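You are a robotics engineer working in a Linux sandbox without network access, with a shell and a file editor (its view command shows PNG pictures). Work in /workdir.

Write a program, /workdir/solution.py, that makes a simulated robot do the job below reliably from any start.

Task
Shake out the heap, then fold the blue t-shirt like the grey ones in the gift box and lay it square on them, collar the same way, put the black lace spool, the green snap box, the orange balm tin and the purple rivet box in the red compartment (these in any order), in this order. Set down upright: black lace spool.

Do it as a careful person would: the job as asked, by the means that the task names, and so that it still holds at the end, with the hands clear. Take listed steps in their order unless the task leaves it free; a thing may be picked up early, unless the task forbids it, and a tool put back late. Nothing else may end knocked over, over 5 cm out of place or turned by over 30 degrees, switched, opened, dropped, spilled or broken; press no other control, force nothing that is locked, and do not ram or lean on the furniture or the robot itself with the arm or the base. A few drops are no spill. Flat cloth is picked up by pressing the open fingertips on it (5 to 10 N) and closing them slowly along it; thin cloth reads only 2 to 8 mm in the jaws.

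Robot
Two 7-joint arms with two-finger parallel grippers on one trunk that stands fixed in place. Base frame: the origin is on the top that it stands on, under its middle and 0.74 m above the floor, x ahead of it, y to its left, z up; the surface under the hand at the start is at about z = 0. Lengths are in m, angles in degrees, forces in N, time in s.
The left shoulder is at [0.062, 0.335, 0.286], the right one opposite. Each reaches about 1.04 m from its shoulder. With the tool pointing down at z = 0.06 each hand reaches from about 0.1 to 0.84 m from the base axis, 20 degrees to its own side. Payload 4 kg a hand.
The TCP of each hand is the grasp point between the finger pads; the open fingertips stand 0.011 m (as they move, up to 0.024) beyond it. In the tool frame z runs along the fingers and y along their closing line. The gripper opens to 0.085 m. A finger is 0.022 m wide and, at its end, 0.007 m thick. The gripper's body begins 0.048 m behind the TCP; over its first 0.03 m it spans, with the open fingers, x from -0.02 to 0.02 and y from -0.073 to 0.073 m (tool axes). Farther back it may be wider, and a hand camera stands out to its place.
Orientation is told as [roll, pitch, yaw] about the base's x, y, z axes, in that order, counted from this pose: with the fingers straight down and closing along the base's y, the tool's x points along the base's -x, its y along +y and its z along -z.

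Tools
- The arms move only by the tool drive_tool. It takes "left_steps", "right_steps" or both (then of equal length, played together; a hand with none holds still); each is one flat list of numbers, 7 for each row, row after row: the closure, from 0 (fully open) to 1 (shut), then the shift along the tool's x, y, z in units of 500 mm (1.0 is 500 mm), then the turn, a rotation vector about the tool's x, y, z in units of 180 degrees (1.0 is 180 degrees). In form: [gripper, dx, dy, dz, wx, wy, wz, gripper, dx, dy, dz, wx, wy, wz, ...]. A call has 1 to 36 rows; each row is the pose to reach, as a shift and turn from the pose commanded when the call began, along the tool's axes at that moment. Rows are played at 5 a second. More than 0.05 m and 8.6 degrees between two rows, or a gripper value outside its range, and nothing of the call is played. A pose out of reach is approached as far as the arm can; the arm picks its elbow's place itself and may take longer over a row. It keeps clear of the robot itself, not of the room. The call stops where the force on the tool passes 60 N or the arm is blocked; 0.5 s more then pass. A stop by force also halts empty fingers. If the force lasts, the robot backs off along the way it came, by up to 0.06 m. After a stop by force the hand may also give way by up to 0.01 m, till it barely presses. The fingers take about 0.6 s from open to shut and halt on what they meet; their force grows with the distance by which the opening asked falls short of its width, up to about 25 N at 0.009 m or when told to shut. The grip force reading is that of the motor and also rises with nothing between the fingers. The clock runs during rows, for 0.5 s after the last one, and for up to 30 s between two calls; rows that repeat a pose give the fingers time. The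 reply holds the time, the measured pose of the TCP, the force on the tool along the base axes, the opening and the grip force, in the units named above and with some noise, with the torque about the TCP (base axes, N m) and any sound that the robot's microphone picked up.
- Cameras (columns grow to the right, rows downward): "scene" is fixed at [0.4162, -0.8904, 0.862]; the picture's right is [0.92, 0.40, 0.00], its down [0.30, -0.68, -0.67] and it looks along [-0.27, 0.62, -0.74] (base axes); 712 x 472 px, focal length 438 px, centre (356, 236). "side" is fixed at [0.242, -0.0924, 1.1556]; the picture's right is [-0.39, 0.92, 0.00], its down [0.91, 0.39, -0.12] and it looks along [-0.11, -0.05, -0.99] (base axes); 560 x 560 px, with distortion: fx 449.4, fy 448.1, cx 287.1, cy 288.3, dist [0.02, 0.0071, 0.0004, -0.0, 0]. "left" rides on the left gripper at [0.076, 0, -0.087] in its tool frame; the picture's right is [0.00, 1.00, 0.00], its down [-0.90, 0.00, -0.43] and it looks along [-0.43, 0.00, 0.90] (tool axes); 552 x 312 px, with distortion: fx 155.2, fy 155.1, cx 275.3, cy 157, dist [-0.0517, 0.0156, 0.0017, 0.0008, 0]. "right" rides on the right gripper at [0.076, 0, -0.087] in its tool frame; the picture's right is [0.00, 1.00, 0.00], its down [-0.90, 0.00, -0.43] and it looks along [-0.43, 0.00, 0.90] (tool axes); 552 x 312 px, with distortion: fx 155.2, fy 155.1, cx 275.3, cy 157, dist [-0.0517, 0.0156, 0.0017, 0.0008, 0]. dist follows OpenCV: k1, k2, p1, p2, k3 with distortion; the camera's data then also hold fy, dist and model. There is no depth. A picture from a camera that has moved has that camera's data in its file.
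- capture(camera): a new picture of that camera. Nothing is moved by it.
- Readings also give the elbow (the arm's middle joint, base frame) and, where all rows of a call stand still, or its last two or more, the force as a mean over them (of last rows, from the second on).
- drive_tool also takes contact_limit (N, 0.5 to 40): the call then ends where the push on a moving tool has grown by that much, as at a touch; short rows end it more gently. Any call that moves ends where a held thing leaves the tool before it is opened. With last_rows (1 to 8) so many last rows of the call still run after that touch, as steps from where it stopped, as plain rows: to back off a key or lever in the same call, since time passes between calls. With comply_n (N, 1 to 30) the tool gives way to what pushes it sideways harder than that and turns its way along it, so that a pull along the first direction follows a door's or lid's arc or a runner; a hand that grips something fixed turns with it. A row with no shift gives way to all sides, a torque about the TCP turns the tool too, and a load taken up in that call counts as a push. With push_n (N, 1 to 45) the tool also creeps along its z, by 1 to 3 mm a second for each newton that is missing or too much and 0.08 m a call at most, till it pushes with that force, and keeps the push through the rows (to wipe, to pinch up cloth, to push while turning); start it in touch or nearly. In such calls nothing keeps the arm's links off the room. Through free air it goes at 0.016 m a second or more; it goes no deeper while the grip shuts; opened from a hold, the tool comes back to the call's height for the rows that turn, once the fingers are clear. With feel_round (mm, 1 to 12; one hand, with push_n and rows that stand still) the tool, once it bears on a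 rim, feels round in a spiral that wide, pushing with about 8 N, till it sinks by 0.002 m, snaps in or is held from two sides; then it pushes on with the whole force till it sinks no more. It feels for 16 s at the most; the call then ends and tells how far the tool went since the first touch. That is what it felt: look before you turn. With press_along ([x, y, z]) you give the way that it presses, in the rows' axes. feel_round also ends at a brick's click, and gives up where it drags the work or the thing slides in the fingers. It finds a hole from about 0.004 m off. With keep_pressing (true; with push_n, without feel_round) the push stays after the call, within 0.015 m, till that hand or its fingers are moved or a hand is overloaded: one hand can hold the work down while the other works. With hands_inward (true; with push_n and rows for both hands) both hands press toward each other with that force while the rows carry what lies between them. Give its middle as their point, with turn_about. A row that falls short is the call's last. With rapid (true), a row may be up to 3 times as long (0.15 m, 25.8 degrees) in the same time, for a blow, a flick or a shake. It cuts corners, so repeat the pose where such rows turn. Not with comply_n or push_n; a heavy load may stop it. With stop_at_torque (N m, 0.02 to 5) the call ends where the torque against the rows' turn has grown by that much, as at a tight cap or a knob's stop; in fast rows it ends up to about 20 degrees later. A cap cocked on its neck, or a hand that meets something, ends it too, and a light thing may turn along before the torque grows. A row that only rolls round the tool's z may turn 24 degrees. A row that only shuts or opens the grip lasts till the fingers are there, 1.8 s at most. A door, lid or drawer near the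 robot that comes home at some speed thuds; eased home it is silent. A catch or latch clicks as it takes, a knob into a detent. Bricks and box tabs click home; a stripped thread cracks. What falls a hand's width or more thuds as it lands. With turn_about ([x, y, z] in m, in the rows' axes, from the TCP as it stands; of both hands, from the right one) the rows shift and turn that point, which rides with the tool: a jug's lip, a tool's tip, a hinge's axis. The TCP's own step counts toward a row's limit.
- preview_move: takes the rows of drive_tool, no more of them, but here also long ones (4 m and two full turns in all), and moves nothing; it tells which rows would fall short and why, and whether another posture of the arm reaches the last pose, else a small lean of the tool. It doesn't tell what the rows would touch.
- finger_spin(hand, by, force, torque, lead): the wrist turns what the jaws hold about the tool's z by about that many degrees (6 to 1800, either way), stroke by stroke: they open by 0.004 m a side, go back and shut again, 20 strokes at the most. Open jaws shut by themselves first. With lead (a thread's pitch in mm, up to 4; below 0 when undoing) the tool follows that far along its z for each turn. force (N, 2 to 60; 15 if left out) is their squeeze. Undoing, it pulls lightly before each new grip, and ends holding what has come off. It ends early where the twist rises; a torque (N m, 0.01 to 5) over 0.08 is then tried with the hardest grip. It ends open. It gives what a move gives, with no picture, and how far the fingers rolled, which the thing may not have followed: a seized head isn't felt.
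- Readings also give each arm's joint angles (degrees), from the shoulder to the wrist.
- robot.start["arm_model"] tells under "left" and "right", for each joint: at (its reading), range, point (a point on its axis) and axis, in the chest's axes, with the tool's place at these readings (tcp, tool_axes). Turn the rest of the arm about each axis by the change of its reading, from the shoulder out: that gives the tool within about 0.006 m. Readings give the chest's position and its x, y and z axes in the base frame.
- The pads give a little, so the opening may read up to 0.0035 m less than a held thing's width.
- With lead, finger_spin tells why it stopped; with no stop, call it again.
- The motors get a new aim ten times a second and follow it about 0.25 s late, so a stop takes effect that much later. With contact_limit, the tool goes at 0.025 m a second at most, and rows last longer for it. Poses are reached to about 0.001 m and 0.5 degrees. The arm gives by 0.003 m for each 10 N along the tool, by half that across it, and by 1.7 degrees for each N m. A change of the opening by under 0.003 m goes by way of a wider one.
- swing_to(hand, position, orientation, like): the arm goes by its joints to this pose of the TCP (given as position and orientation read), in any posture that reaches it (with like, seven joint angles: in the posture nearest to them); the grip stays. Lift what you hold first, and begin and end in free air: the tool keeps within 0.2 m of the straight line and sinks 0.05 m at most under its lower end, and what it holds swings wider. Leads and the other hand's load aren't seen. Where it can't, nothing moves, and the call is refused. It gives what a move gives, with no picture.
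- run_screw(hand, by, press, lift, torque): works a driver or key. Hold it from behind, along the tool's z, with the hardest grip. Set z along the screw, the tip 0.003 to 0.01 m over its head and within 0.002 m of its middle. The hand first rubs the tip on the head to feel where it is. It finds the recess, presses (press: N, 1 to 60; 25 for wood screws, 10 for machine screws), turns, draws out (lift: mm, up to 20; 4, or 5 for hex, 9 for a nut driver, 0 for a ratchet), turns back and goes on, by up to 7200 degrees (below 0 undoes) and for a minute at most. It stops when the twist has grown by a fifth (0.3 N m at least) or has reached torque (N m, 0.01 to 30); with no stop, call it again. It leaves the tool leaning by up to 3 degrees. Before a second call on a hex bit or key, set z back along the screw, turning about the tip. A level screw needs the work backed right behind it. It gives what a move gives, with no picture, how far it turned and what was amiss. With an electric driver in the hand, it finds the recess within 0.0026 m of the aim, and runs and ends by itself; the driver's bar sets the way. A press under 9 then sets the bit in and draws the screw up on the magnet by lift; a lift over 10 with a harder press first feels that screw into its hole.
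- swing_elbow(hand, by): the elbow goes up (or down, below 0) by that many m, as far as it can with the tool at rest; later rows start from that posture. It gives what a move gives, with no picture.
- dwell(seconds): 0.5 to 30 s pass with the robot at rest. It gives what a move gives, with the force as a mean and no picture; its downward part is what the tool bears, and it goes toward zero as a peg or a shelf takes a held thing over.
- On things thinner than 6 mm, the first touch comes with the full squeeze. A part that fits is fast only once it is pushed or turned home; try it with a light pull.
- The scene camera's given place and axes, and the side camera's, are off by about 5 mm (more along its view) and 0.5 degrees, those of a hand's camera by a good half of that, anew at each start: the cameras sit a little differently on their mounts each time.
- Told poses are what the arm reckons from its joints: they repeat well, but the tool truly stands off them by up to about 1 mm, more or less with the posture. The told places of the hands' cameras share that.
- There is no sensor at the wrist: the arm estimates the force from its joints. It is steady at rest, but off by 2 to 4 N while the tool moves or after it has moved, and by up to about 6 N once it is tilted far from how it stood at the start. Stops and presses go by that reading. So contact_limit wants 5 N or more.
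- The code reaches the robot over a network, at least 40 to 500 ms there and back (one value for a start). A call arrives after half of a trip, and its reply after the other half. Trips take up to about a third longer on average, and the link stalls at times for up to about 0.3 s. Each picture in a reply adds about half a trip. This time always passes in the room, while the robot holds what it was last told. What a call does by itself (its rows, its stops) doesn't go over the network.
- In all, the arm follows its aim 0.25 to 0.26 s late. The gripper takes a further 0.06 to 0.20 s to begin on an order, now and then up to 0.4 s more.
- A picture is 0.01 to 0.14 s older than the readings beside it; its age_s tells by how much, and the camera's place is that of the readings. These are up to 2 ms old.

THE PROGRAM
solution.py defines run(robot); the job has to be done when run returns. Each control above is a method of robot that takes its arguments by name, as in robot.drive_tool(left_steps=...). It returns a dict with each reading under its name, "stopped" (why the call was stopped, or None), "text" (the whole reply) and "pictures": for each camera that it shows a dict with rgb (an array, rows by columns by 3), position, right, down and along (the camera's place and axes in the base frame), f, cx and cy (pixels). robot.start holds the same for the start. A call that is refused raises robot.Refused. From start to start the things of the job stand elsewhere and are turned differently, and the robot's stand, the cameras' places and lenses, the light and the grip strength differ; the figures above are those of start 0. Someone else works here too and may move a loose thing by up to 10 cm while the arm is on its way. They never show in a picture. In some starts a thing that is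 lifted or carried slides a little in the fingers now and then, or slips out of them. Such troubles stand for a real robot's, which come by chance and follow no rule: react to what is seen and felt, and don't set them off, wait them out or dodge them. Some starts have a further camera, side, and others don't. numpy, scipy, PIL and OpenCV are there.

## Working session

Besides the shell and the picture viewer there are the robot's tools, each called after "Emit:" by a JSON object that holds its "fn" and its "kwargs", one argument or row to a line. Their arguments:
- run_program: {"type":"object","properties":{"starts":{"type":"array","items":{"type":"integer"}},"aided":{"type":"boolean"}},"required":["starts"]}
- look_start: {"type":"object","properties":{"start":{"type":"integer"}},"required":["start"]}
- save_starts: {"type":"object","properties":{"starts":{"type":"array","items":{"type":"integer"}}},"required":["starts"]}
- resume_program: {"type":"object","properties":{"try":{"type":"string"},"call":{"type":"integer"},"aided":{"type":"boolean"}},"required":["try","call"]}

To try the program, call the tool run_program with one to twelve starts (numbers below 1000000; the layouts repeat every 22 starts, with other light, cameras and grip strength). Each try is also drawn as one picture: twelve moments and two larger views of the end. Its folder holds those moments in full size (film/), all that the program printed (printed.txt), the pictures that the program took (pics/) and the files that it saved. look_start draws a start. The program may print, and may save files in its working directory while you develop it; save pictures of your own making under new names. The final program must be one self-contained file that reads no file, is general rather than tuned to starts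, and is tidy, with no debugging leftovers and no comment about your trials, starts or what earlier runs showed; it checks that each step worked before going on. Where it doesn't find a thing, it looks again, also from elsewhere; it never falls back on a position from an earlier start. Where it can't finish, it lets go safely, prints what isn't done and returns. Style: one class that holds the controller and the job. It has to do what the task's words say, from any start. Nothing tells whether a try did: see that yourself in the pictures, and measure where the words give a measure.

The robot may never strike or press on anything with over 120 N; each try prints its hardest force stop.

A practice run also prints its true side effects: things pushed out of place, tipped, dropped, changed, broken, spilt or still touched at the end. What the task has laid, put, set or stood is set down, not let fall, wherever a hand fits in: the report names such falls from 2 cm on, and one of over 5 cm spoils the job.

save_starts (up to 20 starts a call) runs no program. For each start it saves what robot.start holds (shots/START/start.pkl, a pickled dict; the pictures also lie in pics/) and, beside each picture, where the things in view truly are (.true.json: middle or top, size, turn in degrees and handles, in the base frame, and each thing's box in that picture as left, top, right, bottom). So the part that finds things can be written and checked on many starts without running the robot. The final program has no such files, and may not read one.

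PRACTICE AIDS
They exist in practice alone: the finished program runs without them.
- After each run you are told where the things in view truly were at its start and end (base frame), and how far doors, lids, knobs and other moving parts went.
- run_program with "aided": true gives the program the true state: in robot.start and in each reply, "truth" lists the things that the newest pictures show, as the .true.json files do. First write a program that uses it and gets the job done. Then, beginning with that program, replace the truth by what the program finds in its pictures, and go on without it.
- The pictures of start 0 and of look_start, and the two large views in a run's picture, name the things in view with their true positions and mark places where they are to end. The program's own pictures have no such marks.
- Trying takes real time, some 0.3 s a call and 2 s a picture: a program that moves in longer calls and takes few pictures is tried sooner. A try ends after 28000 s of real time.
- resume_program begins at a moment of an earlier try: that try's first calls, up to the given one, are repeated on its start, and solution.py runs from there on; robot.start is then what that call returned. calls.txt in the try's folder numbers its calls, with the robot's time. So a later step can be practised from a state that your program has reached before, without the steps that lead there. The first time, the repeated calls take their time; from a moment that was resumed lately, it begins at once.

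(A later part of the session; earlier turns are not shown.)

```bash
cd /workdir/dev && wc -l *.py && cat core.py
```

```text
   78 base.py
  494 core.py
   40 devtools.py
   17 e1.py
   18 e2.py
   30 e3.py
    6 e4.py
   41 fake.py
   25 geo.py
  230 job.py
   41 kin.py
   19 montage.py
   13 sheet.py
   14 stats.py
   10 t1.py
   12 t2.py
   24 viz.py
 1112 total
import itertools
import math

import cv2
import numpy as np
from scipy import ndimage, optimize
from scipy.spatial import cKDTree
from scipy.spatial.transform import Rotation

HANDS = ("left", "right")
SIDE = {"left": 1, "right": -1}
UPPER_ARM, FOREARM, HAND_LENGTH = 0.421, 0.314, 0.31
WALL = 0.71
CELL = 0.002
MAP_ORIGIN = np.array([-0.12, -0.86])
MAP_SHAPE = (420, 640)
TABLE = (-0.09, 0.69, -0.83, 0.41)
MAST_FOOT = (-0.2, 0.075, -0.055, 0.055)
WOOD = np.array([198.0, 160.0, 112.0], np.float32)

# The flat shirt: first coordinate toward the collar, second across.
HALF_PATTERN = np.array([[0.22, 0.053], [0.171, 0.157], [0.097, 0.263], [0.01, 0.21], [0.03, 0.17], [-0.255, 0.17]])
PATTERN = np.vstack([[0.203, 0.0], HALF_PATTERN, HALF_PATTERN[::-1] * [1, -1]])
HEM_SPOT = HALF_PATTERN[-1] + [0.018, -0.018]
FLAT = np.array([0.434, -0.08, 98.0, 0.0, 1.0])


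class Trouble(Exception):
    """A step could not be completed."""


def unit(v):
    v = np.asarray(v, float)
    return v / max(np.linalg.norm(v), 1e-9)


def direction(angle):
    return np.array([math.cos(math.radians(angle)), math.sin(math.radians(angle))])


def bearing(v):
    return math.degrees(math.atan2(v[1], v[0]))


def near(angle, reference, period=360.0):
    """The angle, shifted by whole periods to lie nearest to the reference."""
    return reference + (angle - reference + period / 2) % period - period / 2


def pose(xy, z, heading, lean=(0.0, 0.0)):
    """A tool pose: place, bearing of the camera's side, and lean of the fingers along x and y."""
    return np.array([xy[0], xy[1], z, heading, lean[0], lean[1]], float)


def raised(p, by):
    return p + [0, 0, by, 0, 0, 0]


def tool_axes(p):
    lean = Rotation.from_rotvec([p[5], -p[4], 0.0], degrees=True)
    return (lean * Rotation.from_euler("z", p[3], degrees=True)).as_matrix() @ np.diag([1.0, -1.0, -1.0])


def tip_length(closure):
    """How far the fingertips stand beyond the TCP."""
    return 0.024 - 0.0572 + math.sqrt(0.0572 ** 2 - (0.0425 * (1 - closure) - 0.006) ** 2)


def project(picture, points):
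    """Pixels of points given in the base frame; far outside where the camera cannot see them."""
    rel = np.asarray(points, float) - picture["position"]
    depth = np.maximum(rel @ picture["along"], 1e-6)
    x, y = rel @ picture["right"] / depth, rel @ picture["down"] / depth
    r = x * x + y * y
    k1, k2, p1, p2, k3 = picture.get("dist", np.zeros(5))
    s = 1 + r * (k1 + r * (k2 + r * k3))
    u = picture["f"] * (x * s + 2 * p1 * x * y + p2 * (r + 2 * x * x)) + picture["cx"]
    v = picture.get("fy", picture["f"]) * (y * s + p1 * (r + 2 * y * y) + 2 * p2 * x * y) + picture["cy"]
    return np.where((r < 6)[..., None], np.stack([u, v], -1), -1e3)


def cell_places(cells):
    return MAP_ORIGIN + CELL * np.asarray(cells, float)


MAP_XY = cell_places(np.moveaxis(np.indices(MAP_SHAPE), 0, -1))


def inside(xy, bounds):
    return (xy[..., 0] > bounds[0]) & (xy[..., 0] < bounds[1]) & (xy[..., 1] > bounds[2]) & (xy[..., 1] < bounds[3])


def tones(rgb):
    """Blueness, greenness and lightness as log ratios."""
    r, g, b = np.moveaxis(np.log(np.maximum(rgb, 0) + 4), -1, 0)
    return b - r, g - (r + b) / 2, (r + g + b) / 3 - math.log(150)


def sample(picture, points):
    """Colours at a grid of points in the base frame; black where the picture does not show them."""
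    uv = project(picture, points).astype(np.float32)
    return cv2.remap(np.asarray(picture["rgb"], np.float32), uv[..., 0], uv[..., 1], cv2.INTER_LINEAR)


def plan_view(picture, z):
    """The picture drawn on the level plane at height z."""
    return sample(picture, np.dstack([MAP_XY, np.full(MAP_SHAPE, z)]))


def balanced(picture):
    """The picture freed of colour cast and exposure, with the wood of the table as the reference."""
    view = plan_view(picture, 0.0)
    colours = view[inside(MAP_XY, TABLE) & (view.min(-1) > 25)]
    if len(colours) < 500:
        return picture
    blue = tones(colours)[0]
    wood = colours[(blue < np.percentile(blue, 25) + 0.3) & (np.abs(tones(colours)[1] - 0.07) < 0.15)]
    return {**picture, "rgb": np.asarray(picture["rgb"], np.float32) * (WOOD / np.median(wood, axis=0))}


def mosaic(pictures, z):
    """One plan view from pictures of the hand cameras, without the fingers; the nearest camera counts most."""
    points = np.dstack([MAP_XY, np.full(MAP_SHAPE, z)])
    total, weights = np.zeros((*MAP_SHAPE, 3)), np.full(MAP_SHAPE, 1e-12)
    for picture in pictures:
        u, v = np.moveaxis(project(picture, points), -1, 0)
        rows, columns = picture["rgb"].shape[:2]
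        fingers = picture["cy"] + 0.07 * picture["f"] + 0.7 * np.maximum(np.abs(u - picture["cx"]) - 0.55 * picture["f"], 0)
        room = np.minimum.reduce([u, columns - 1 - u, v, rows - 1 - v, fingers - v])
        weight = np.clip(room - 1, 0, 10) / np.linalg.norm(points - picture["position"], axis=-1) ** 8
        total += weight[..., None] * sample(picture, points)
        weights += weight
    return (total / weights[..., None]).astype(np.float32)


def outline(mask):
    contours = cv2.findContours(mask.astype(np.uint8), cv2.RETR_EXTERNAL, cv2.CHAIN_APPROX_NONE)[0]
    return cell_places(max(contours, key=len)[:, 0, ::-1])


def along_edges(polygon, spacing):
    """Points round a polygon, its corners among them."""
    return np.vstack([np.linspace(a, b, max(1, round(np.linalg.norm(b - a) / spacing)), endpoint=False)
                      for a, b in zip(polygon, np.roll(polygon, -1, axis=0))])


def print_area(view, mask):
    """How much of the dark print on the shirt's front shows."""
    _, green, light = tones(cv2.GaussianBlur(view, (0, 0), 1.5))
    inner = ndimage.binary_erosion(mask, iterations=3)
    return (inner & (green > np.median(green[mask]) + 0.06)).sum() * CELL ** 2


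def largest_part(mask):
    labels, count = ndimage.label(mask)
    return labels == 1 + np.argmax(np.bincount(labels.ravel())[1:]) if count else mask


def shirt_mask(view):
    """Where the blue shirt, with its print, is in a plan view."""
    blue, green, light = tones(cv2.GaussianBlur(view, (0, 0), 0.7))
    free = inside(MAP_XY, (0.0, 0.715, *TABLE[2:])) & ~inside(MAP_XY, MAST_FOOT)
    cloth = ndimage.binary_opening(free & (blue > 0.17) & (green > -0.2) & (light > -1.3))
    printed = ndimage.binary_opening(free & (blue > -0.15) & (green > -0.01) & (view.min(-1) > 0))
    joined = ndimage.binary_closing(cloth | printed, iterations=2)
    mask = ndimage.binary_propagation(largest_part(cloth), mask=joined)
    return ndimage.binary_fill_holes(mask | ndimage.binary_dilation(mask, iterations=2) & (blue > -0.12))


def cut(polygon, normal, offset):
    """The part of a polygon that lies behind a line."""
    kept = []
    for a, b in zip(polygon, np.roll(polygon, -1, axis=0)):
        da, db = a @ normal - offset, b @ normal - offset
        if da <= 0:
            kept.append(a)
        if da * db < 0:
            kept.append(a + (b - a) * da / (da - db))
    return np.reshape(kept, (-1, 2))


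def area(polygon):
    return cv2.contourArea(polygon.astype(np.float32)) if len(polygon) > 2 else 0.0


def turned(points, angle):
    c, s = direction(angle)
    return np.asarray(points, float) @ np.array([[c, s], [-s, c]])


def on_table(points, lie):
    """Where points of the pattern are when the shirt lies as (x, y, turn, crease's normal, crease's offset)."""
    normal = direction(lie[3])
    beyond = np.maximum(np.asarray(points) @ normal - lie[4], 0)
    return turned(points - 2 * beyond[..., None] * normal, lie[2]) + lie[:2]


def layers(lie):
    normal = direction(lie[3])
    parts = cut(PATTERN, normal, lie[4]), cut(PATTERN, -normal, -lie[4])
    return [on_table(part, lie) for part in parts if len(part) > 2]


def filled(polygons):
    mask = np.zeros(MAP_SHAPE, np.uint8)
    for polygon in polygons:
        cv2.fillPoly(mask, [np.round((polygon - MAP_ORIGIN)[:, ::-1] / CELL * 16).astype(np.int32)], 1, shift=4)
    return mask


def rings(mask):
    """The middle of a shape, and the shape sampled on rings round that middle."""
    m = cv2.moments(mask, True)
    middle = (m["m10"] / m["m00"], m["m01"] / m["m00"])
    polar = cv2.warpPolar(mask, (40, 90), middle, 0.4 / CELL, cv2.WARP_FILL_OUTLIERS)
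    return cell_places(middle[::-1]), polar * np.sqrt(np.arange(40) + 0.5)


def fit_lie(mask, expected=None):
    """How the pattern, with one crease at most, best explains the outline: (misfit, lie)."""
    mask = mask.astype(np.uint8)
    middle, seen = rings(mask)
    spectrum, guesses = np.fft.rfft(seen, axis=0), []
    origin = cell_places(np.array(MAP_SHAPE) / 2)
    for normal in np.arange(0, 360, 7.5):
        for offset in np.arange(0, (PATTERN @ direction(normal)).max(), 0.02):
            centre, shape = rings(filled(layers(np.array([*origin, 0, normal, offset]))))
            shared = np.fft.irfft((spectrum * np.fft.rfft(shape, axis=0).conj()).sum(1))
            turn = -4.0 * np.argmax(shared)
            guesses.append(((shape ** 2).sum() - 2 * shared.max(),
                            [*(middle + turned(origin - centre, turn)), turn, normal, offset]))
    starts = []
    for _, lie in sorted(guesses):
        if all(max(abs(near(lie[k] - other[k], 0)) for k in (2, 3)) > 20 for other in starts):
            starts.append(lie)

    rim = np.round((outline(mask) - MAP_ORIGIN) / CELL).astype(int)[::3]
    rim_places = cell_places(rim)

    def misfit(lie):
        parts = layers(lie)
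        model = filled(parts)
        extra, missing = cv2.countNonZero(mask & ~model), cv2.countNonZero(model & ~mask)
        a = np.vstack(parts)
        edge = np.vstack([np.roll(part, -1, axis=0) for part in parts]) - a
        rel = rim_places[:, None] - a
        foot = np.clip((rel * edge).sum(-1) / ((edge ** 2).sum(-1) + 1e-12), 0, 1)
        gap = np.linalg.norm(rel - foot[..., None] * edge, axis=-1).min(1)
        return (extra + 0.4 * missing) / cv2.countNonZero(mask) + 0.2 * np.mean(gap ** 2 / (gap ** 2 + 0.008 ** 2))

    def refined(lie):
        for size in (1.0, 0.5, 0.3):
            simplex = lie + size * np.vstack([np.zeros(5), np.diag([0.015, 0.015, 5, 8, 0.02])])
            lie = optimize.minimize(misfit, lie, method="Nelder-Mead",
                                    options={"initial_simplex": simplex, "maxfev": 100}).x
        if area(cut(PATTERN, direction(lie[3]), lie[4])) < area(PATTERN) / 2:
            origin = lie[:2] + turned(2 * lie[4] * direction(lie[3]), lie[2])
            lie = np.array([*origin, lie[2] + 2 * lie[3] + 180, 180 - lie[3], -lie[4]])
        return misfit(lie), lie

    best = min(map(refined, starts[:8]), key=lambda fit: fit[0])
    if expected is not None:
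        familiar = refined(expected)
        if familiar[0] < best[0] + 0.04:
            return familiar
    return best


def free_edges(mask, lie):
    """Spots just inside the shirt's edge where it lies in one layer: in the pattern, and on the table."""
    rim = outline(mask)
    edge = along_edges(PATTERN, 0.01)
    gap, nearest = cKDTree(rim).query(on_table(edge, lie))
    shift = rim[nearest] - on_table(edge, lie)
    cloth = np.array([p for p in np.mgrid[-0.3:0.3:0.005, -0.3:0.3:0.005].reshape(2, -1).T
                      if cv2.pointPolygonTest(PATTERN.astype(np.float32), p, False) > 0])
    cloth_places = on_table(cloth, lie)
    spots = []
    for point in edge:
        around = np.linalg.norm(edge - point, axis=1) < 0.035
        distance = np.linalg.norm(cloth - point, axis=1)
        spot = point + 0.018 * unit(cloth[distance < 0.03].mean(0) - point)
        covered = np.linalg.norm(cloth_places[distance > 0.055] - on_table(spot, lie), axis=1).min() < 0.022
        if gap[around].max() < 0.016 and not covered:
            spots.append((spot, on_table(spot, lie) + shift[around].mean(0)))
    return spots


def corner(mask, score):
    """A spot just inside the cloth at the place that scores highest."""
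    places = MAP_XY[mask]
    tip = places[np.argmax(score(places))]
    return places[np.linalg.norm(places - tip, axis=1) < 0.033].mean(0)


def hem_corners(mask, lie):
    """Spots inside both hem corners, in the pattern and on the table; None unless both corners lie free."""
    spots = []
    for spot in (HEM_SPOT, HEM_SPOT * [1, -1]):
        tip = spot + 0.018 * np.sign(spot)
        place, outward = on_table(tip, lie), turned(unit(np.sign(spot)), lie[2])
        rim = outline(mask)
        rim = rim[np.linalg.norm(rim - place, axis=1) < 0.1]
        if spot @ direction(lie[3]) > lie[4] + 0.01 or not len(rim):
            return None
        seen = rim[np.argmax(rim @ outward)]
        if np.linalg.norm(seen - place) > 0.05:
            return None
        spots.append((spot, seen - 0.022 * outward))
    return spots if np.linalg.norm(spots[0][1] - spots[1][1]) > 2 * HEM_SPOT[1] - 0.06 else None


def crease_between(a, b):
    """The crease, as (normal, offset), that forms when the shirt hangs from two points of the pattern."""
    normal = bearing(b - a) + 90
    if area(cut(PATTERN, direction(normal), a @ direction(normal))) < area(PATTERN) / 2:
        normal += 180
    return normal, a @ direction(normal)


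def best_pair(spots, lie):
    """The two spots from which the shirt would hang most open; None if none will do."""
    best, least = None, 0.3
    for (a, place_a), (b, place_b) in itertools.combinations(spots, 2):
        span = np.linalg.norm(b - a)
        if span < 0.17:
            continue
        normal, offset = crease_between(a, b)
        along = unit(b - a)
        flap = area(cut(PATTERN, -direction(normal), -offset))
        wings = [area(cut(PATTERN, along, a @ along)), area(cut(PATTERN, -along, -b @ along))]
        loss = (flap + 0.5 * max(wings) + 0.2 * min(wings)) / area(PATTERN)
        loss += sum(0.08 for p in (a, b) if abs(p @ direction(lie[3]) - lie[4]) < 0.025)
        if loss < least:
            best, least = ((a, place_a), (b, place_b)), loss
    return best


class Job:
    def __init__(self, robot):
        self.robot = robot
        self.now = robot.start
        chest = np.array(robot.start["chest position"])
        self.shoulder = {"left": np.array([0.06, 0.33, 0.286]), "right": np.array([0.06, -0.33, 0.286])}
        self.aim = {h: self.measured(h) for h in HANDS}
        self.grip = {h: 1.0 if self.now[h + "_grip_force"] > 5 else float(np.clip(1 - self.width(h) / 0.085, 0, 1))
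                     for h in HANDS}

    # ------------------------------------------------------------------ control

    def note(self, *a):
        pass

    def show(self, *a, **k):
        pass

    def call(self, name, **arguments):
        reply = getattr(self.robot, name)(**arguments)
        self.now = {**self.now, **reply}
        return reply

    def picture(self, camera):
        return balanced(self.call("capture", camera=camera)["pictures"][camera])

    def width(self, hand):
        return self.now[hand + "_gripper_width"]

    def force(self, hand):
        return np.array(self.now[hand + "_wrist_force"], float)

    def azimuth(self, hand, xy):
        return bearing(np.asarray(xy[:2]) - self.shoulder[hand][:2])

    def measured(self, hand):
        place = self.now[hand + "_position"]
        axes = Rotation.from_euler("xyz", self.now[hand + "_orientation"], degrees=True).as_matrix() * [-1, 1, -1]
        lean = unit(axes[:2, 2]) * math.degrees(math.acos(min(1.0, -axes[2, 2])))
        upright = Rotation.from_rotvec([-lean[1], lean[0], 0.0], degrees=True).apply(axes[:, 0])
        return pose(place, place[2], near(bearing(upright), self.azimuth(hand, place)), lean)

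    def skeleton(self, hand, p, swivel=0.0):
        """Shoulder, elbow and wrist for a pose, with the elbow swivelled from the top; None if out of reach."""
        shoulder, wrist = self.shoulder[hand], p[:3] - HAND_LENGTH * tool_axes(p)[:, 2]
        reach, along = np.linalg.norm(wrist - shoulder), unit(wrist - shoulder)
        if not UPPER_ARM - FOREARM < reach < UPPER_ARM + FOREARM:
            return None
        out = Rotation.from_rotvec(along * swivel, degrees=True).apply(unit([0, 0, 1] - along[2] * along))
        foot = (UPPER_ARM ** 2 - FOREARM ** 2 + reach ** 2) / (2 * reach)
        return shoulder, shoulder + foot * along + math.sqrt(UPPER_ARM ** 2 - foot ** 2) * out, wrist

    def posture(self, hand, p, swivel=0.0):
        """Joint angles for a pose; None if out of reach."""
        joints = self.skeleton(hand, p, swivel)
        if joints is None:
            return None
        upper, fore = (unit(v) for v in np.diff(joints, axis=0))
        hinge = unit(np.cross(upper, fore))

        def ball_joint(matrix, small):
            a, c = bearing(matrix[:2, 2]), bearing([-matrix[2, 0], matrix[2, 1]])
            b = math.degrees(math.acos(np.clip(matrix[2, 2], -1, 1)))
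            return min((a, b, c), (near(a + 180, 0), -b, near(c + 180, 0)), key=lambda q: abs(q[small]))

        q1, q2, q3 = ball_joint(np.column_stack([np.cross(hinge, upper), hinge, upper]), 2)
        q5, q6, q7 = ball_joint(np.vstack([np.cross(hinge, fore), hinge, fore]) @ (tool_axes(p) * [-1, -1, 1]), 0)
        side = SIDE[hand]
        return np.array([-side * q1, q2, side * q3, math.degrees(math.acos(upper @ fore)), side * q5, q6, side * q7])

    def at_ease(self, hand, p, swivel=0.0):
        q = self.posture(hand, p, swivel)
        return q is not None and 30 < q[3] < 141 and abs(q[5]) < 108 and self.skeleton(hand, p)[2][0] < WALL - 0.085

    def arm_gap(self, poses):
        """About how far the two arms stay from each other."""
        chains = []
        for hand, p in poses.items():
            joints = [self.shoulder[hand] * [1, 1, 0], *self.skeleton(hand, p), p[:3] - 0.08 * tool_axes(p)[:, 2]]
            chains.append(np.vstack([np.linspace(a, b, 15) for a, b in zip(joints, joints[1:])]))
        return cKDTree(chains[0]).query(chains[1])[0].min() - 0.1

    def reach(self, hand, xy, z, heading, lean=(0.0, 0.0)):
        """The pose with the least further lean, outward or inward, that the arm takes with ease."""
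        azimuth = self.azimuth(hand, xy)
        heading = np.clip(heading, azimuth - 160, azimuth + 160)
        for extra in sorted(range(-50, 80, 2), key=abs):
            p = pose(xy, z, heading, lean + extra * direction(azimuth))
            if self.at_ease(hand, p):
                return p
        raise Trouble(f"the {hand} hand cannot reach {np.round(xy, 2)}")

    def reach_both(self, goals):
        """Poses for both hands, given as the arguments of reach, leaning so that the arms stay apart."""
        best, widest = None, -1.0
        for extras in sorted(itertools.product(range(0, 50, 8), repeat=2), key=sum):
            poses = {}
            for (hand, goal), extra in zip(goals.items(), extras):
                poses[hand] = self.reach(hand, *goal)
                poses[hand][4:] += extra * direction(self.azimuth(hand, goal[0]))
            if all(self.at_ease(h, p) for h, p in poses.items()) and self.arm_gap(poses) > widest:
                best, widest = poses, self.arm_gap(poses)
                if widest > 0.06:
                    break
        return best

    def heading_for(self, hand, xy, closing):
        """The camera's side for jaws that close along this bearing, well within the wrist's range."""
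        return near(closing + 90, self.azimuth(hand, xy), 180)

    def play(self, tracks, **options):
        """Play lists of (pose, closure) for one or both hands; tell why they stopped, if they did."""
        for first in range(0, len(next(iter(tracks.values()))), 36):
            steps = {}
            for hand, track in tracks.items():
                origin, axes = self.aim[hand][:3], tool_axes(self.aim[hand])
                steps[hand + "_steps"] = [
                    float(v) for p, closure in track[first:first + 36]
                    for v in (closure, *(axes.T @ (p[:3] - origin) / 0.5),
                              *(Rotation.from_matrix(axes.T @ tool_axes(p)).as_rotvec() / math.pi))]
            stopped = self.call("drive_tool", **steps, **options)["stopped"]
            for hand, track in tracks.items():
                wanted, self.grip[hand] = track[first:first + 36][-1]
                got = self.measured(hand)
                missed = np.linalg.norm(got[:3] - wanted[:3]) > 0.008 or np.abs(got[3:] - wanted[3:]).max() > 3
                self.aim[hand] = got if stopped or missed or "push_n" in options else wanted
            if stopped:
                return stopped
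        return None

    def move(self, ways, step=0.045, grip=None, rest=0, **options):
        """Take one or both hands through their way points, in step with each other."""
        ways = {h: np.vstack([self.aim[h], way]) for h, way in ways.items()}
        tracks = {h: [] for h in ways}
        for k in range(1, len(next(iter(ways.values())))):
            changes = [way[k] - way[k - 1] for way in ways.values()]
            rows = max(1, *(math.ceil(max(np.linalg.norm(c[:3]) / step, np.linalg.norm(c[3:]) / 8.0)) for c in changes))
            while True:
                legs = {h: np.linspace(way[k - 1], way[k], rows + 1) for h, way in ways.items()}
                turns = [Rotation.from_matrix([tool_axes(p) for p in leg]) for leg in legs.values()]
                if max((t[:-1].inv() * t[1:]).magnitude().max() for t in turns) < math.radians(8.4):
                    break
                rows += 1
            for h, leg in legs.items():
                tracks[h] += [(p, self.grip[h] if grip is None else grip) for p in leg[1:]]
        return self.play({h: track + track[-1:] * rest for h, track in tracks.items()}, **options)

    def jaws(self, hands, *closures, **options):
        return self.play({h: [(self.aim[h], c) for c in closures] for h in hands}, **options)

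    def swing(self, hand, p, swivel=0.0):
        """Go to a pose by the joints, into the posture with this swivel of the elbow."""
        turn = Rotation.from_matrix(tool_axes(p) * [-1, 1, -1]).as_euler("xyz", degrees=True)
        self.call("swing_to", hand=hand, position=p[:3].tolist(), orientation=turn.tolist(),
                  like=self.posture(hand, p, swivel).tolist())
        self.aim[hand] = self.measured(hand)
```

```bash
cd /workdir/dev && cat job.py devtools.py e4.py mk.sh fake.py t2.py
```

```text
    # ------------------------------------------------------------------ cloth handling

    def survey(self, z=0.004):
        """Raise both hands over the free part of the table and look at the shirt."""
        self.move({"left": self.reach("left", (0.46, 0.0), 0.42, 0.0),
                   "right": self.reach("right", (0.35, -0.27), 0.42, 0.0)})
        view = mosaic([self.picture(h) for h in HANDS], z)
        return view, shirt_mask(view)

    def pinch_choices(self, hand, xy, heading, opening):
        """Poses with both fingertips on the table at a spot, as (cost, pose), the most upright first."""
        choices = []
        for turn, lean in itertools.product(range(-90, 91, 15), range(-35, 36, 5)):
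            z = tip_length(opening) * math.cos(math.radians(lean)) + 0.011 * abs(math.sin(math.radians(lean)))
            p = pose(xy, z, heading + turn, lean * direction(heading + turn))
            if abs(p[3] - self.azimuth(hand, xy)) < 155 and self.at_ease(hand, p):
                choices.append((abs(turn) / 3 + abs(lean), p))
        return sorted(choices, key=lambda choice: choice[0])[:30]

    def pinch_poses(self, spots, opening=0.5):
        """The best poses for pinching at spots given as (place, heading) for each hand: (cost, poses)."""
        options = itertools.product(*(self.pinch_choices(h, *spot, opening) for h, spot in spots.items()))
        for option in sorted(options, key=lambda o: sum(cost for cost, _ in o)):
            poses = {h: p for h, (_, p) in zip(spots, option)}
            if len(poses) == 1 or self.arm_gap(poses) > 0.045:
                return sum(cost for cost, _ in option), poses
        return math.inf, None

    def pinch(self, poses, opening=0.5, z=0.0):
        """Press the open fingertips on the cloth and close them along it; tell whether every hand has cloth."""
        self.move({h: [raised(p, z + 0.1), raised(p, z + 0.022)] for h, p in poses.items()}, grip=opening)
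        if any(np.linalg.norm(self.aim[h][:2] - p[:2]) > 0.01 for h, p in poses.items()):
            self.note('NOT THERE')
            return False
        self.move({h: raised(p, z + 0.004) for h, p in poses.items()}, step=0.01)
        self.jaws(poses, opening, opening, *np.linspace(opening, 1, 5), push_n=7)
        self.move({h: raised(self.aim[h], 0.07) for h in poses})
        self.note('pinched', [self.width(h) for h in poses])
        return self.holds(poses)

    def holds(self, hands):
        return all(self.width(h) > 0.0008 for h in hands)

    def shake(self, hands, depth=0.12):
        self.play({h: [(raised(self.aim[h], -dz), 1.0) for dz in (depth, depth, 0, 0) * 2] for h in hands}, rapid=True)

    def release(self, hands, opening=0.4, rise=0.08):
        self.play({h: [(raised(self.aim[h], dz), opening) for dz in (0, 0.01, rise / 2, rise)] for h in hands})

    def put_down(self):
        """Lower whatever cloth the hands still hold on the free part of the table, and let go."""
        holding = [h for h in HANDS if self.grip[h] == 1 and self.holds([h])]
        if len(holding) == 1 and self.aim[holding[0]][2] > 0.15:
            ways = {h: [self.rest(h)] * 2 for h in HANDS}
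            hand = holding[0]
            ways[hand] = [self.reach(hand, (0.48, -0.1), self.aim[hand][2], self.aim[hand][3]),
                          self.reach(hand, (0.48, -0.1 + 0.27 * SIDE[hand]), 0.05, self.aim[hand][3])]
            self.move(ways)
        elif holding:
            self.move({h: self.reach(h, self.aim[h][:2], 0.05, self.aim[h][3]) for h in holding})
        shut = [h for h in HANDS if self.grip[h] == 1]
        if shut:
            self.release(shut)

    def rest(self, hand):
        return self.reach(hand, (0.42, {"left": 0.33, "right": -0.5}[hand]), 0.4, 0.0)

    def pair(self, middle, z, turn, span, headings):
        """Both hands level, this far apart, the left one at the bearing turn from the right one."""
        return self.reach_both({h: (middle + SIDE[h] * span / 2 * direction(turn), z, headings[h]) for h in HANDS})

    def pair_now(self):
        left, right = self.aim["left"][:2], self.aim["right"][:2]
        return (left + right) / 2, near(bearing(left - right), 90), np.linalg.norm(left - right)

    def move_pair(self, stages, **options):
        return self.move({h: [stage[h] for stage in stages] for h in HANDS}, **options)

    def trail(self, spot, closing):
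        """Lift the shirt by one spot, shake it and draw it out along the table; give its far end."""
        poses = self.pinch_poses({"right": (spot, self.heading_for("right", spot, closing))})[1]
        if poses is None:
            return None
        self.move({"left": self.rest("left")})
        if not self.pinch(poses):
            return None
        top = self.reach("right", (0.46, -0.02), 0.66, -20.0, 45 * direction(38))
        self.move({"right": [self.reach("right", self.aim["right"][:2], 0.22, self.aim["right"][3]), top]})
        self.shake(["right"])
        if not self.holds(["right"]):
            return None
        self.move({"right": [self.reach("right", (0.5, 0.1), 0.62, -20.0, 50 * direction(45)),
                             self.reach("right", (0.52, -0.5), 0.1, -90.0),
                             self.reach("right", (0.52, -0.68), 0.045, -90.0)],
                   "left": [self.rest("left"), *[self.reach("left", (0.43, y), 0.38, 0.0) for y in (0.0, -0.12)]]})
        view = mosaic([self.picture("left")], 0.005)
        mask = shirt_mask(view)
        if not (mask.any() and self.holds(["right"])):
            return None
        held = self.aim["right"][:2]
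        end = corner(mask, lambda p: np.linalg.norm(p - held, axis=1))
        self.show("trail", view, mask, [end, held])
        self.note("length", np.linalg.norm(end - held))
        return end

    def spread(self, headings, turn, widest, length, end, drawn):
        """Lift the shirt held in both hands, stretch and shake it, and draw it flat along drawn up to end."""
        middle, turn_now, span = self.pair_now()
        span = min(span, widest)
        before = {h: self.aim[h][3] for h in HANDS}
        above, top = np.array([0.41, -0.08]), max(length + 0.1, 0.5)
        stages = []
        for rise, share in ((0.3, 0), (0.6, 0.1), (0.85, 0.25), (1, 0.5), (1, 0.75), (1, 1)):
            stages.append(self.pair(middle + rise * (above - middle), 0.1 + rise * (top - 0.1), turn_now + share * (turn - turn_now),
                                    span - 0.01, {h: before[h] + share * (headings[h] - before[h]) for h in HANDS}))
        self.move_pair(stages)
        if not self.holds(HANDS):
            return False
        apart = (widest - span + 0.01) / 2 * np.array([*direction(turn), 0, 0, 0, 0])
        taut = self.move({h: self.aim[h] + SIDE[h] * apart for h in HANDS}, contact_limit=6)
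        span = self.pair_now()[2] - (0.008 if taut else 0.0)
        self.note('span', span, widest, bool(taut))
        if taut:
            self.move_pair([self.pair(above, top, turn, span, headings)])
        self.shake(HANDS, 0.09)
        self.picture('scene')
        if not self.holds(HANDS):
            return False
        run = min(length + 0.11, 0.52)
        way = [(run, length + 0.05), (run - 0.1, length - 0.02), (0.05, 0.07), (0.0, 0.032)]
        stages = [self.pair(end - back * direction(drawn), z, turn, span, headings) for back, z in way]
        self.move_pair(stages[:1])
        self.move_pair(stages[1:])
        held = self.holds(HANDS)
        if held:
            self.release(HANDS)
        return held

    def spread_by_ends(self, mask, away, tries=3):
        """Find two far-apart ends of the crumpled shirt and spread it between them."""
        spot = corner(mask, lambda p: p @ direction(away))
        closing = bearing(spot - MAP_XY[mask].mean(0)) + 90
        for left_over in reversed(range(tries)):
            spot, closing = self.trail(spot, closing), 0.0
            if spot is None:
                return False
            if np.linalg.norm(spot - self.aim["right"][:2]) > 0.44 or not left_over:
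                break
            self.release(["right"])
        poses = self.pinch_poses({"left": (spot, -90.0)})[1]
        if poses is None or not self.pinch(poses):
            return False
        return self.spread({"left": -90.0, "right": -90.0}, 90.0, 0.55, 0.35, np.array([0.62, -0.1]), 0.0)

    def take_pair(self, picks, lie, turn):
        """Pinch two spots, each (in the pattern, on the table), to bring the hands to the bearing turn(spots).

        Gives the spots by hand, that bearing, and the headings at which the cloth will hang untwisted.
        """
        plans = []
        for left, right in (picks, picks[::-1]):
            spots, along = {"left": left, "right": right}, unit(left[0] - right[0])
            line, goal = near(bearing(left[1] - right[1]), 90), turn(spots)
            if abs(line - 90) > 110:
                continue
            wanted, changes = {}, {}
            for hand, (point, place) in spots.items():
                local = near(bearing(on_table(point + 0.001 * along, lie) - on_table(point, lie)), line)
                changes[hand] = goal - local
                start, finish = self.azimuth(hand, place), self.azimuth(hand, (0.42, -0.15))
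                wanted[hand] = place, near(local, (start + finish - changes[hand]) / 2, 180)
            cost, poses = self.pinch_poses(wanted)
            if poses:
                headings = {h: wanted[h][1] + changes[h] for h in HANDS}
                plans.append((cost + abs(line - 90) / 10 + abs(goal - line) / 10, poses, spots, goal, headings))
        if plans:
            _, poses, *plan = min(plans, key=lambda plan: plan[0])
            if self.pinch(poses):
                return plan
        return None

    def spread_by_pair(self, picks, lie):
        """Spread the shirt by two known spots of its edge; give the way it should then lie."""
        plan = self.take_pair(picks, lie, lambda spots: 90.0)
        if plan is None:
            return None
        spots, turn, headings = plan
        a, b = spots["right"][0], spots["left"][0]
        normal, offset = crease_between(a, b)
        length, end = offset - (PATTERN @ direction(normal)).min(), np.array([0.64, -0.09])
        if not self.spread(headings, turn, np.linalg.norm(b - a), length, end, 0.0):
            return None
        mirrored = (b - a) @ direction(normal + 90) < 0
        normal, middle = (-normal, (a + b) / 2 * [1, -1]) if mirrored else (normal, (a + b) / 2)
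        return np.array([*(end - turned(middle, -normal)), -normal, normal, offset])

    def lay_by_hem(self, picks, lie, face_up):
        """Spread the shirt by its hem corners so that it comes to lie face down where it is folded."""
        def turn(spots):
            keeps_face = FLAT[2] + 90 * np.sign(spots["left"][0][1])
            return near(keeps_face + 180 * face_up, 90)

        plan = self.take_pair(picks, lie, turn)
        if plan is None:
            return None
        end = on_table(HEM_SPOT * [1, 0], FLAT)
        return FLAT if self.spread(plan[2], plan[1], 2 * HEM_SPOT[1], 0.46, end, FLAT[2] + 180) else None

    def open_out(self, expected=None, first=True):
        """Shake the heap out and spread the shirt until it lies flat, face down, ready to be folded."""
        for attempt in range(7):
            view, mask = self.survey()
            misfit, lie = fit_lie(mask, expected)
            openness, face_up = mask.sum() * CELL ** 2 / area(PATTERN), print_area(view, mask) > 0.001
            self.note('STATE', attempt, 'misfit', misfit, 'open', openness, 'up', face_up, lie)
            hem = hem_corners(mask, lie) if misfit < 0.2 and openness > 0.7 else None
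            pair = best_pair(free_edges(mask, lie), lie) if misfit < 0.2 and not hem else None
            self.show('state', view, mask, [p[1] for p in hem or pair or ()], layers(lie))
            if hem and openness > 0.92 and not face_up and abs(near(lie[2] - FLAT[2], 0)) < 15:
                return lie
            if hem:
                expected = self.lay_by_hem(hem, lie, face_up)
            elif pair:
                expected = self.spread_by_pair(pair, lie)
            else:
                expected = None
                self.spread_by_ends(mask, 35.0 if first else 180.0, 2 if first else 1)
            first = False
            self.put_down()


import time, pickle
class Dev(Job):
    def __init__(self, robot):
        self.n = 0; self.t0 = time.time(); self.logf = open('log.txt', 'w'); self.k = 0; self.last_truth=None
        super().__init__(robot)
    def note(self, *a):
        print(*[np.round(x, 3).tolist() if isinstance(x, (np.ndarray, float, np.floating)) else x for x in a], file=self.logf, flush=True)
    def truth(self, name='blue t-shirt'):
        for t in self.now.get('truth') or []:
            if t['name'] == name: return t
    def call(self, name, **a):
        try:
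            r = super().call(name, **a)
        except self.robot.Refused as e:
            self.note('REFUSED', name, str(e)); raise
        self.n += 1
        if name == 'capture':
            t = self.truth()
            self.note(f'#{self.n} cap', a['camera'], *( (t.get('own_corners'), t.get('neck'), t.get('lies_open'), t.get('top_z')) if t else ()))
        elif name != 'preview_move':
            s = ''
            for h in HANDS:
                if h + '_steps' in a or a.get('hand') == h:
                    m = self.measured(h)
                    s += f" | {h[0]} {np.round(m[:3],4).tolist()} {[round(v) for v in m[3:]]} F{r[h+'_wrist_force']} w{r[h+'_gripper_width']} g{r[h+'_grip_force']} q{[round(v) for v in r[h+'_joint angles']]}".replace(', ', ' ')
            self.note(f"#{self.n} {name[:5]} t={r['time']:.1f}/{time.time()-self.t0:.0f}", s, ('STOP ' + r['stopped']) if r.get('stopped') else '')
            extra = [l for l in r['text'].split('\n') if l and not l.startswith(('time', 'left_', 'right_', 'chest', 'left joints allow', 'right joints allow', 'stopped in'))]
            if extra: self.note('   TEXT', *extra)
        return r
    def show(self, name, view, mask=None, points=(), lines=()):
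        im = cv2.resize(np.clip(view[..., ::-1], 0, 255).astype(np.uint8), None, fx=2, fy=2, interpolation=cv2.INTER_CUBIC)
        px = lambda p: ((np.asarray(p)[..., :2] - MAP_ORIGIN) / CELL * 2 + 0.5)[..., ::-1].round().astype(np.int32)
        if mask is not None:
            cs, _ = cv2.findContours(cv2.resize(mask.astype(np.uint8), None, fx=2, fy=2, interpolation=cv2.INTER_NEAREST), cv2.RETR_LIST, cv2.CHAIN_APPROX_NONE)
            cv2.drawContours(im, cs, -1, (255, 255, 255), 1)
        for l in lines: cv2.polylines(im, [px(l)], True, (0, 255, 0), 1)
        for i, p in enumerate(points): cv2.circle(im, tuple(int(v) for v in px(p)), 5, [(0, 0, 255), (0, 255, 255), (255, 0, 255), (0, 255, 0)][i % 4], -1)
        cv2.imwrite(f'v{self.n:03d}_{name}.jpg', im[::-1, ::-1])

def run(robot):
    j=Dev(robot)
    j.swing('left', j.reach('left',(0.44,0.1),0.4,0.0))
    j.swing('right', j.reach('right',(0.35,-0.27),0.42,0.0))
    j.open_out()
cd /workdir/dev; cat core.py job.py devtools.py $1 > ../solution.py; python3 -c "import ast;ast.parse(open('../solution.py').read())"; date
"""A stand-in robot without physics, to catch plain errors and unreachable poses before a real try."""
import sys,pickle,numpy as np,math
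sys.path.insert(0,'/workdir')
import solution as S
from scipy.spatial.transform import Rotation as Rot
from geo import load
class Fake:
    class Refused(Exception): pass
    def __init__(s,pics=()):
        s.start=pickle.load(open('/workdir/shots/0/start.pkl','rb'));s.r=dict(s.start);s.r['text']='';s.pics=list(pics);s.j=S.Job(s);s.worst=[];s.w=0.004
    def R(s,h): return Rot.from_euler('xyz',s.r[h+'_orientation'],degrees=True).as_matrix()*[-1,1,-1]
    def drive_tool(s,**a):
        st={h:(np.array(s.r[h+'_position']),s.R(h),np.reshape(a[h+'_steps'],(-1,7))) for h in S.HANDS if h+'_steps' in a}
        n={len(v[2]) for v in st.values()};assert len(n)==1;n=n.pop();assert 1<=n<=36
        k=3 if a.get('rapid') else 1;warn=set()
        for i in range(n):
            for h,(p,R,rows) in st.items():
                P=p+R@rows[i,1:4]*0.5;RR=R@Rot.from_rotvec(rows[i,4:]*math.pi).as_matrix()
                assert np.linalg.norm(P-s.r[h+'_position'])<=0.05*k+1e-6 and Rot.from_matrix(RR.T@s.R(h)).magnitude()<=math.radians(8.6*k) and 0<=rows[i,0]<=1,(h,i)
                s.r[h+'_position']=P.tolist();s.r[h+'_orientation']=Rot.from_matrix(RR*[-1,1,-1]).as_euler('xyz',degrees=True).tolist()
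                s.r[h+'_gripper_width']=max(s.w,0.085*(1-rows[i,0]))
            s.j.now=s.r;ps={h:s.j.measured(h) for h in S.HANDS};ok=True
            for h in st:
                q=s.j.posture(h,ps[h])
                if q is None: warn.add(h+' out of reach');ok=False;continue
                s.r[h+'_joint angles']=q.tolist()
                if q[3]>145 or abs(q[5])>117 or abs(q[6])>172: warn.add(h+' limit '+('q4' if q[3]>145 else 'q6' if abs(q[5])>117 else 'q7'))
                w=s.j.skeleton(h,ps[h])[2]
                if w[0]>0.645 or w[2]>0.92 or (ps[h][:3]+S.tool_axes(ps[h])@[0.1,0,-0.09])[0]>0.7: warn.add(h+' room')
            if ok and s.j.arm_gap(ps)<0.025: warn.add('gap')
        s.r['time']+=n/5+0.8
        if warn: print('WARN t=%.1f'%s.r['time'],warn,{h:ps[h].round(2).tolist() for h in st})
        return dict(s.r)
    def swing_to(s,hand,position,orientation,like=None):
        s.r[hand+'_position']=position;s.r[hand+'_orientation']=orientation;return dict(s.r)
    def dwell(s,seconds): return dict(s.r)
    def capture(s,camera):
        p=s.start['pictures'][camera]
        if camera in S.HANDS:
            p=load(s.pics.pop(0))
        return {**s.r,'pictures':{camera:p}}
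from fake import *
from viz import caps
import os,time
cs=caps('../runs/005_start5');H=[os.path.abspath(c[2]) for c in cs if c[1]!='scene'];os.chdir('tmp')
f=Fake([H[0],H[0],H[1],H[2],H[4],H[5]]);t=time.time()
try: S.run(f)
except IndexError as e: print('end',f.r['time'],time.time()-t)
for ang in (0,40,80,-80,100,180):
  for up in (0,1):
    j=S.Dev(f);j.now=dict(f.r);j.swing('left', j.reach('left',(0.46,0.0),0.42,0.0));j.swing('right', j.reach('right',(0.35,-0.27),0.42,0.0))
    lie=np.array([0.43,-0.09,ang,0,1.]);m=S.filled(S.layers(lie))>0;t=time.time()
    print(ang,up,j.lay_by_hem(S.hem_corners(m,lie),lie,up) is not None,{h:j.aim[h].round(2).tolist() for h in S.HANDS},round(time.time()-t,1))
```

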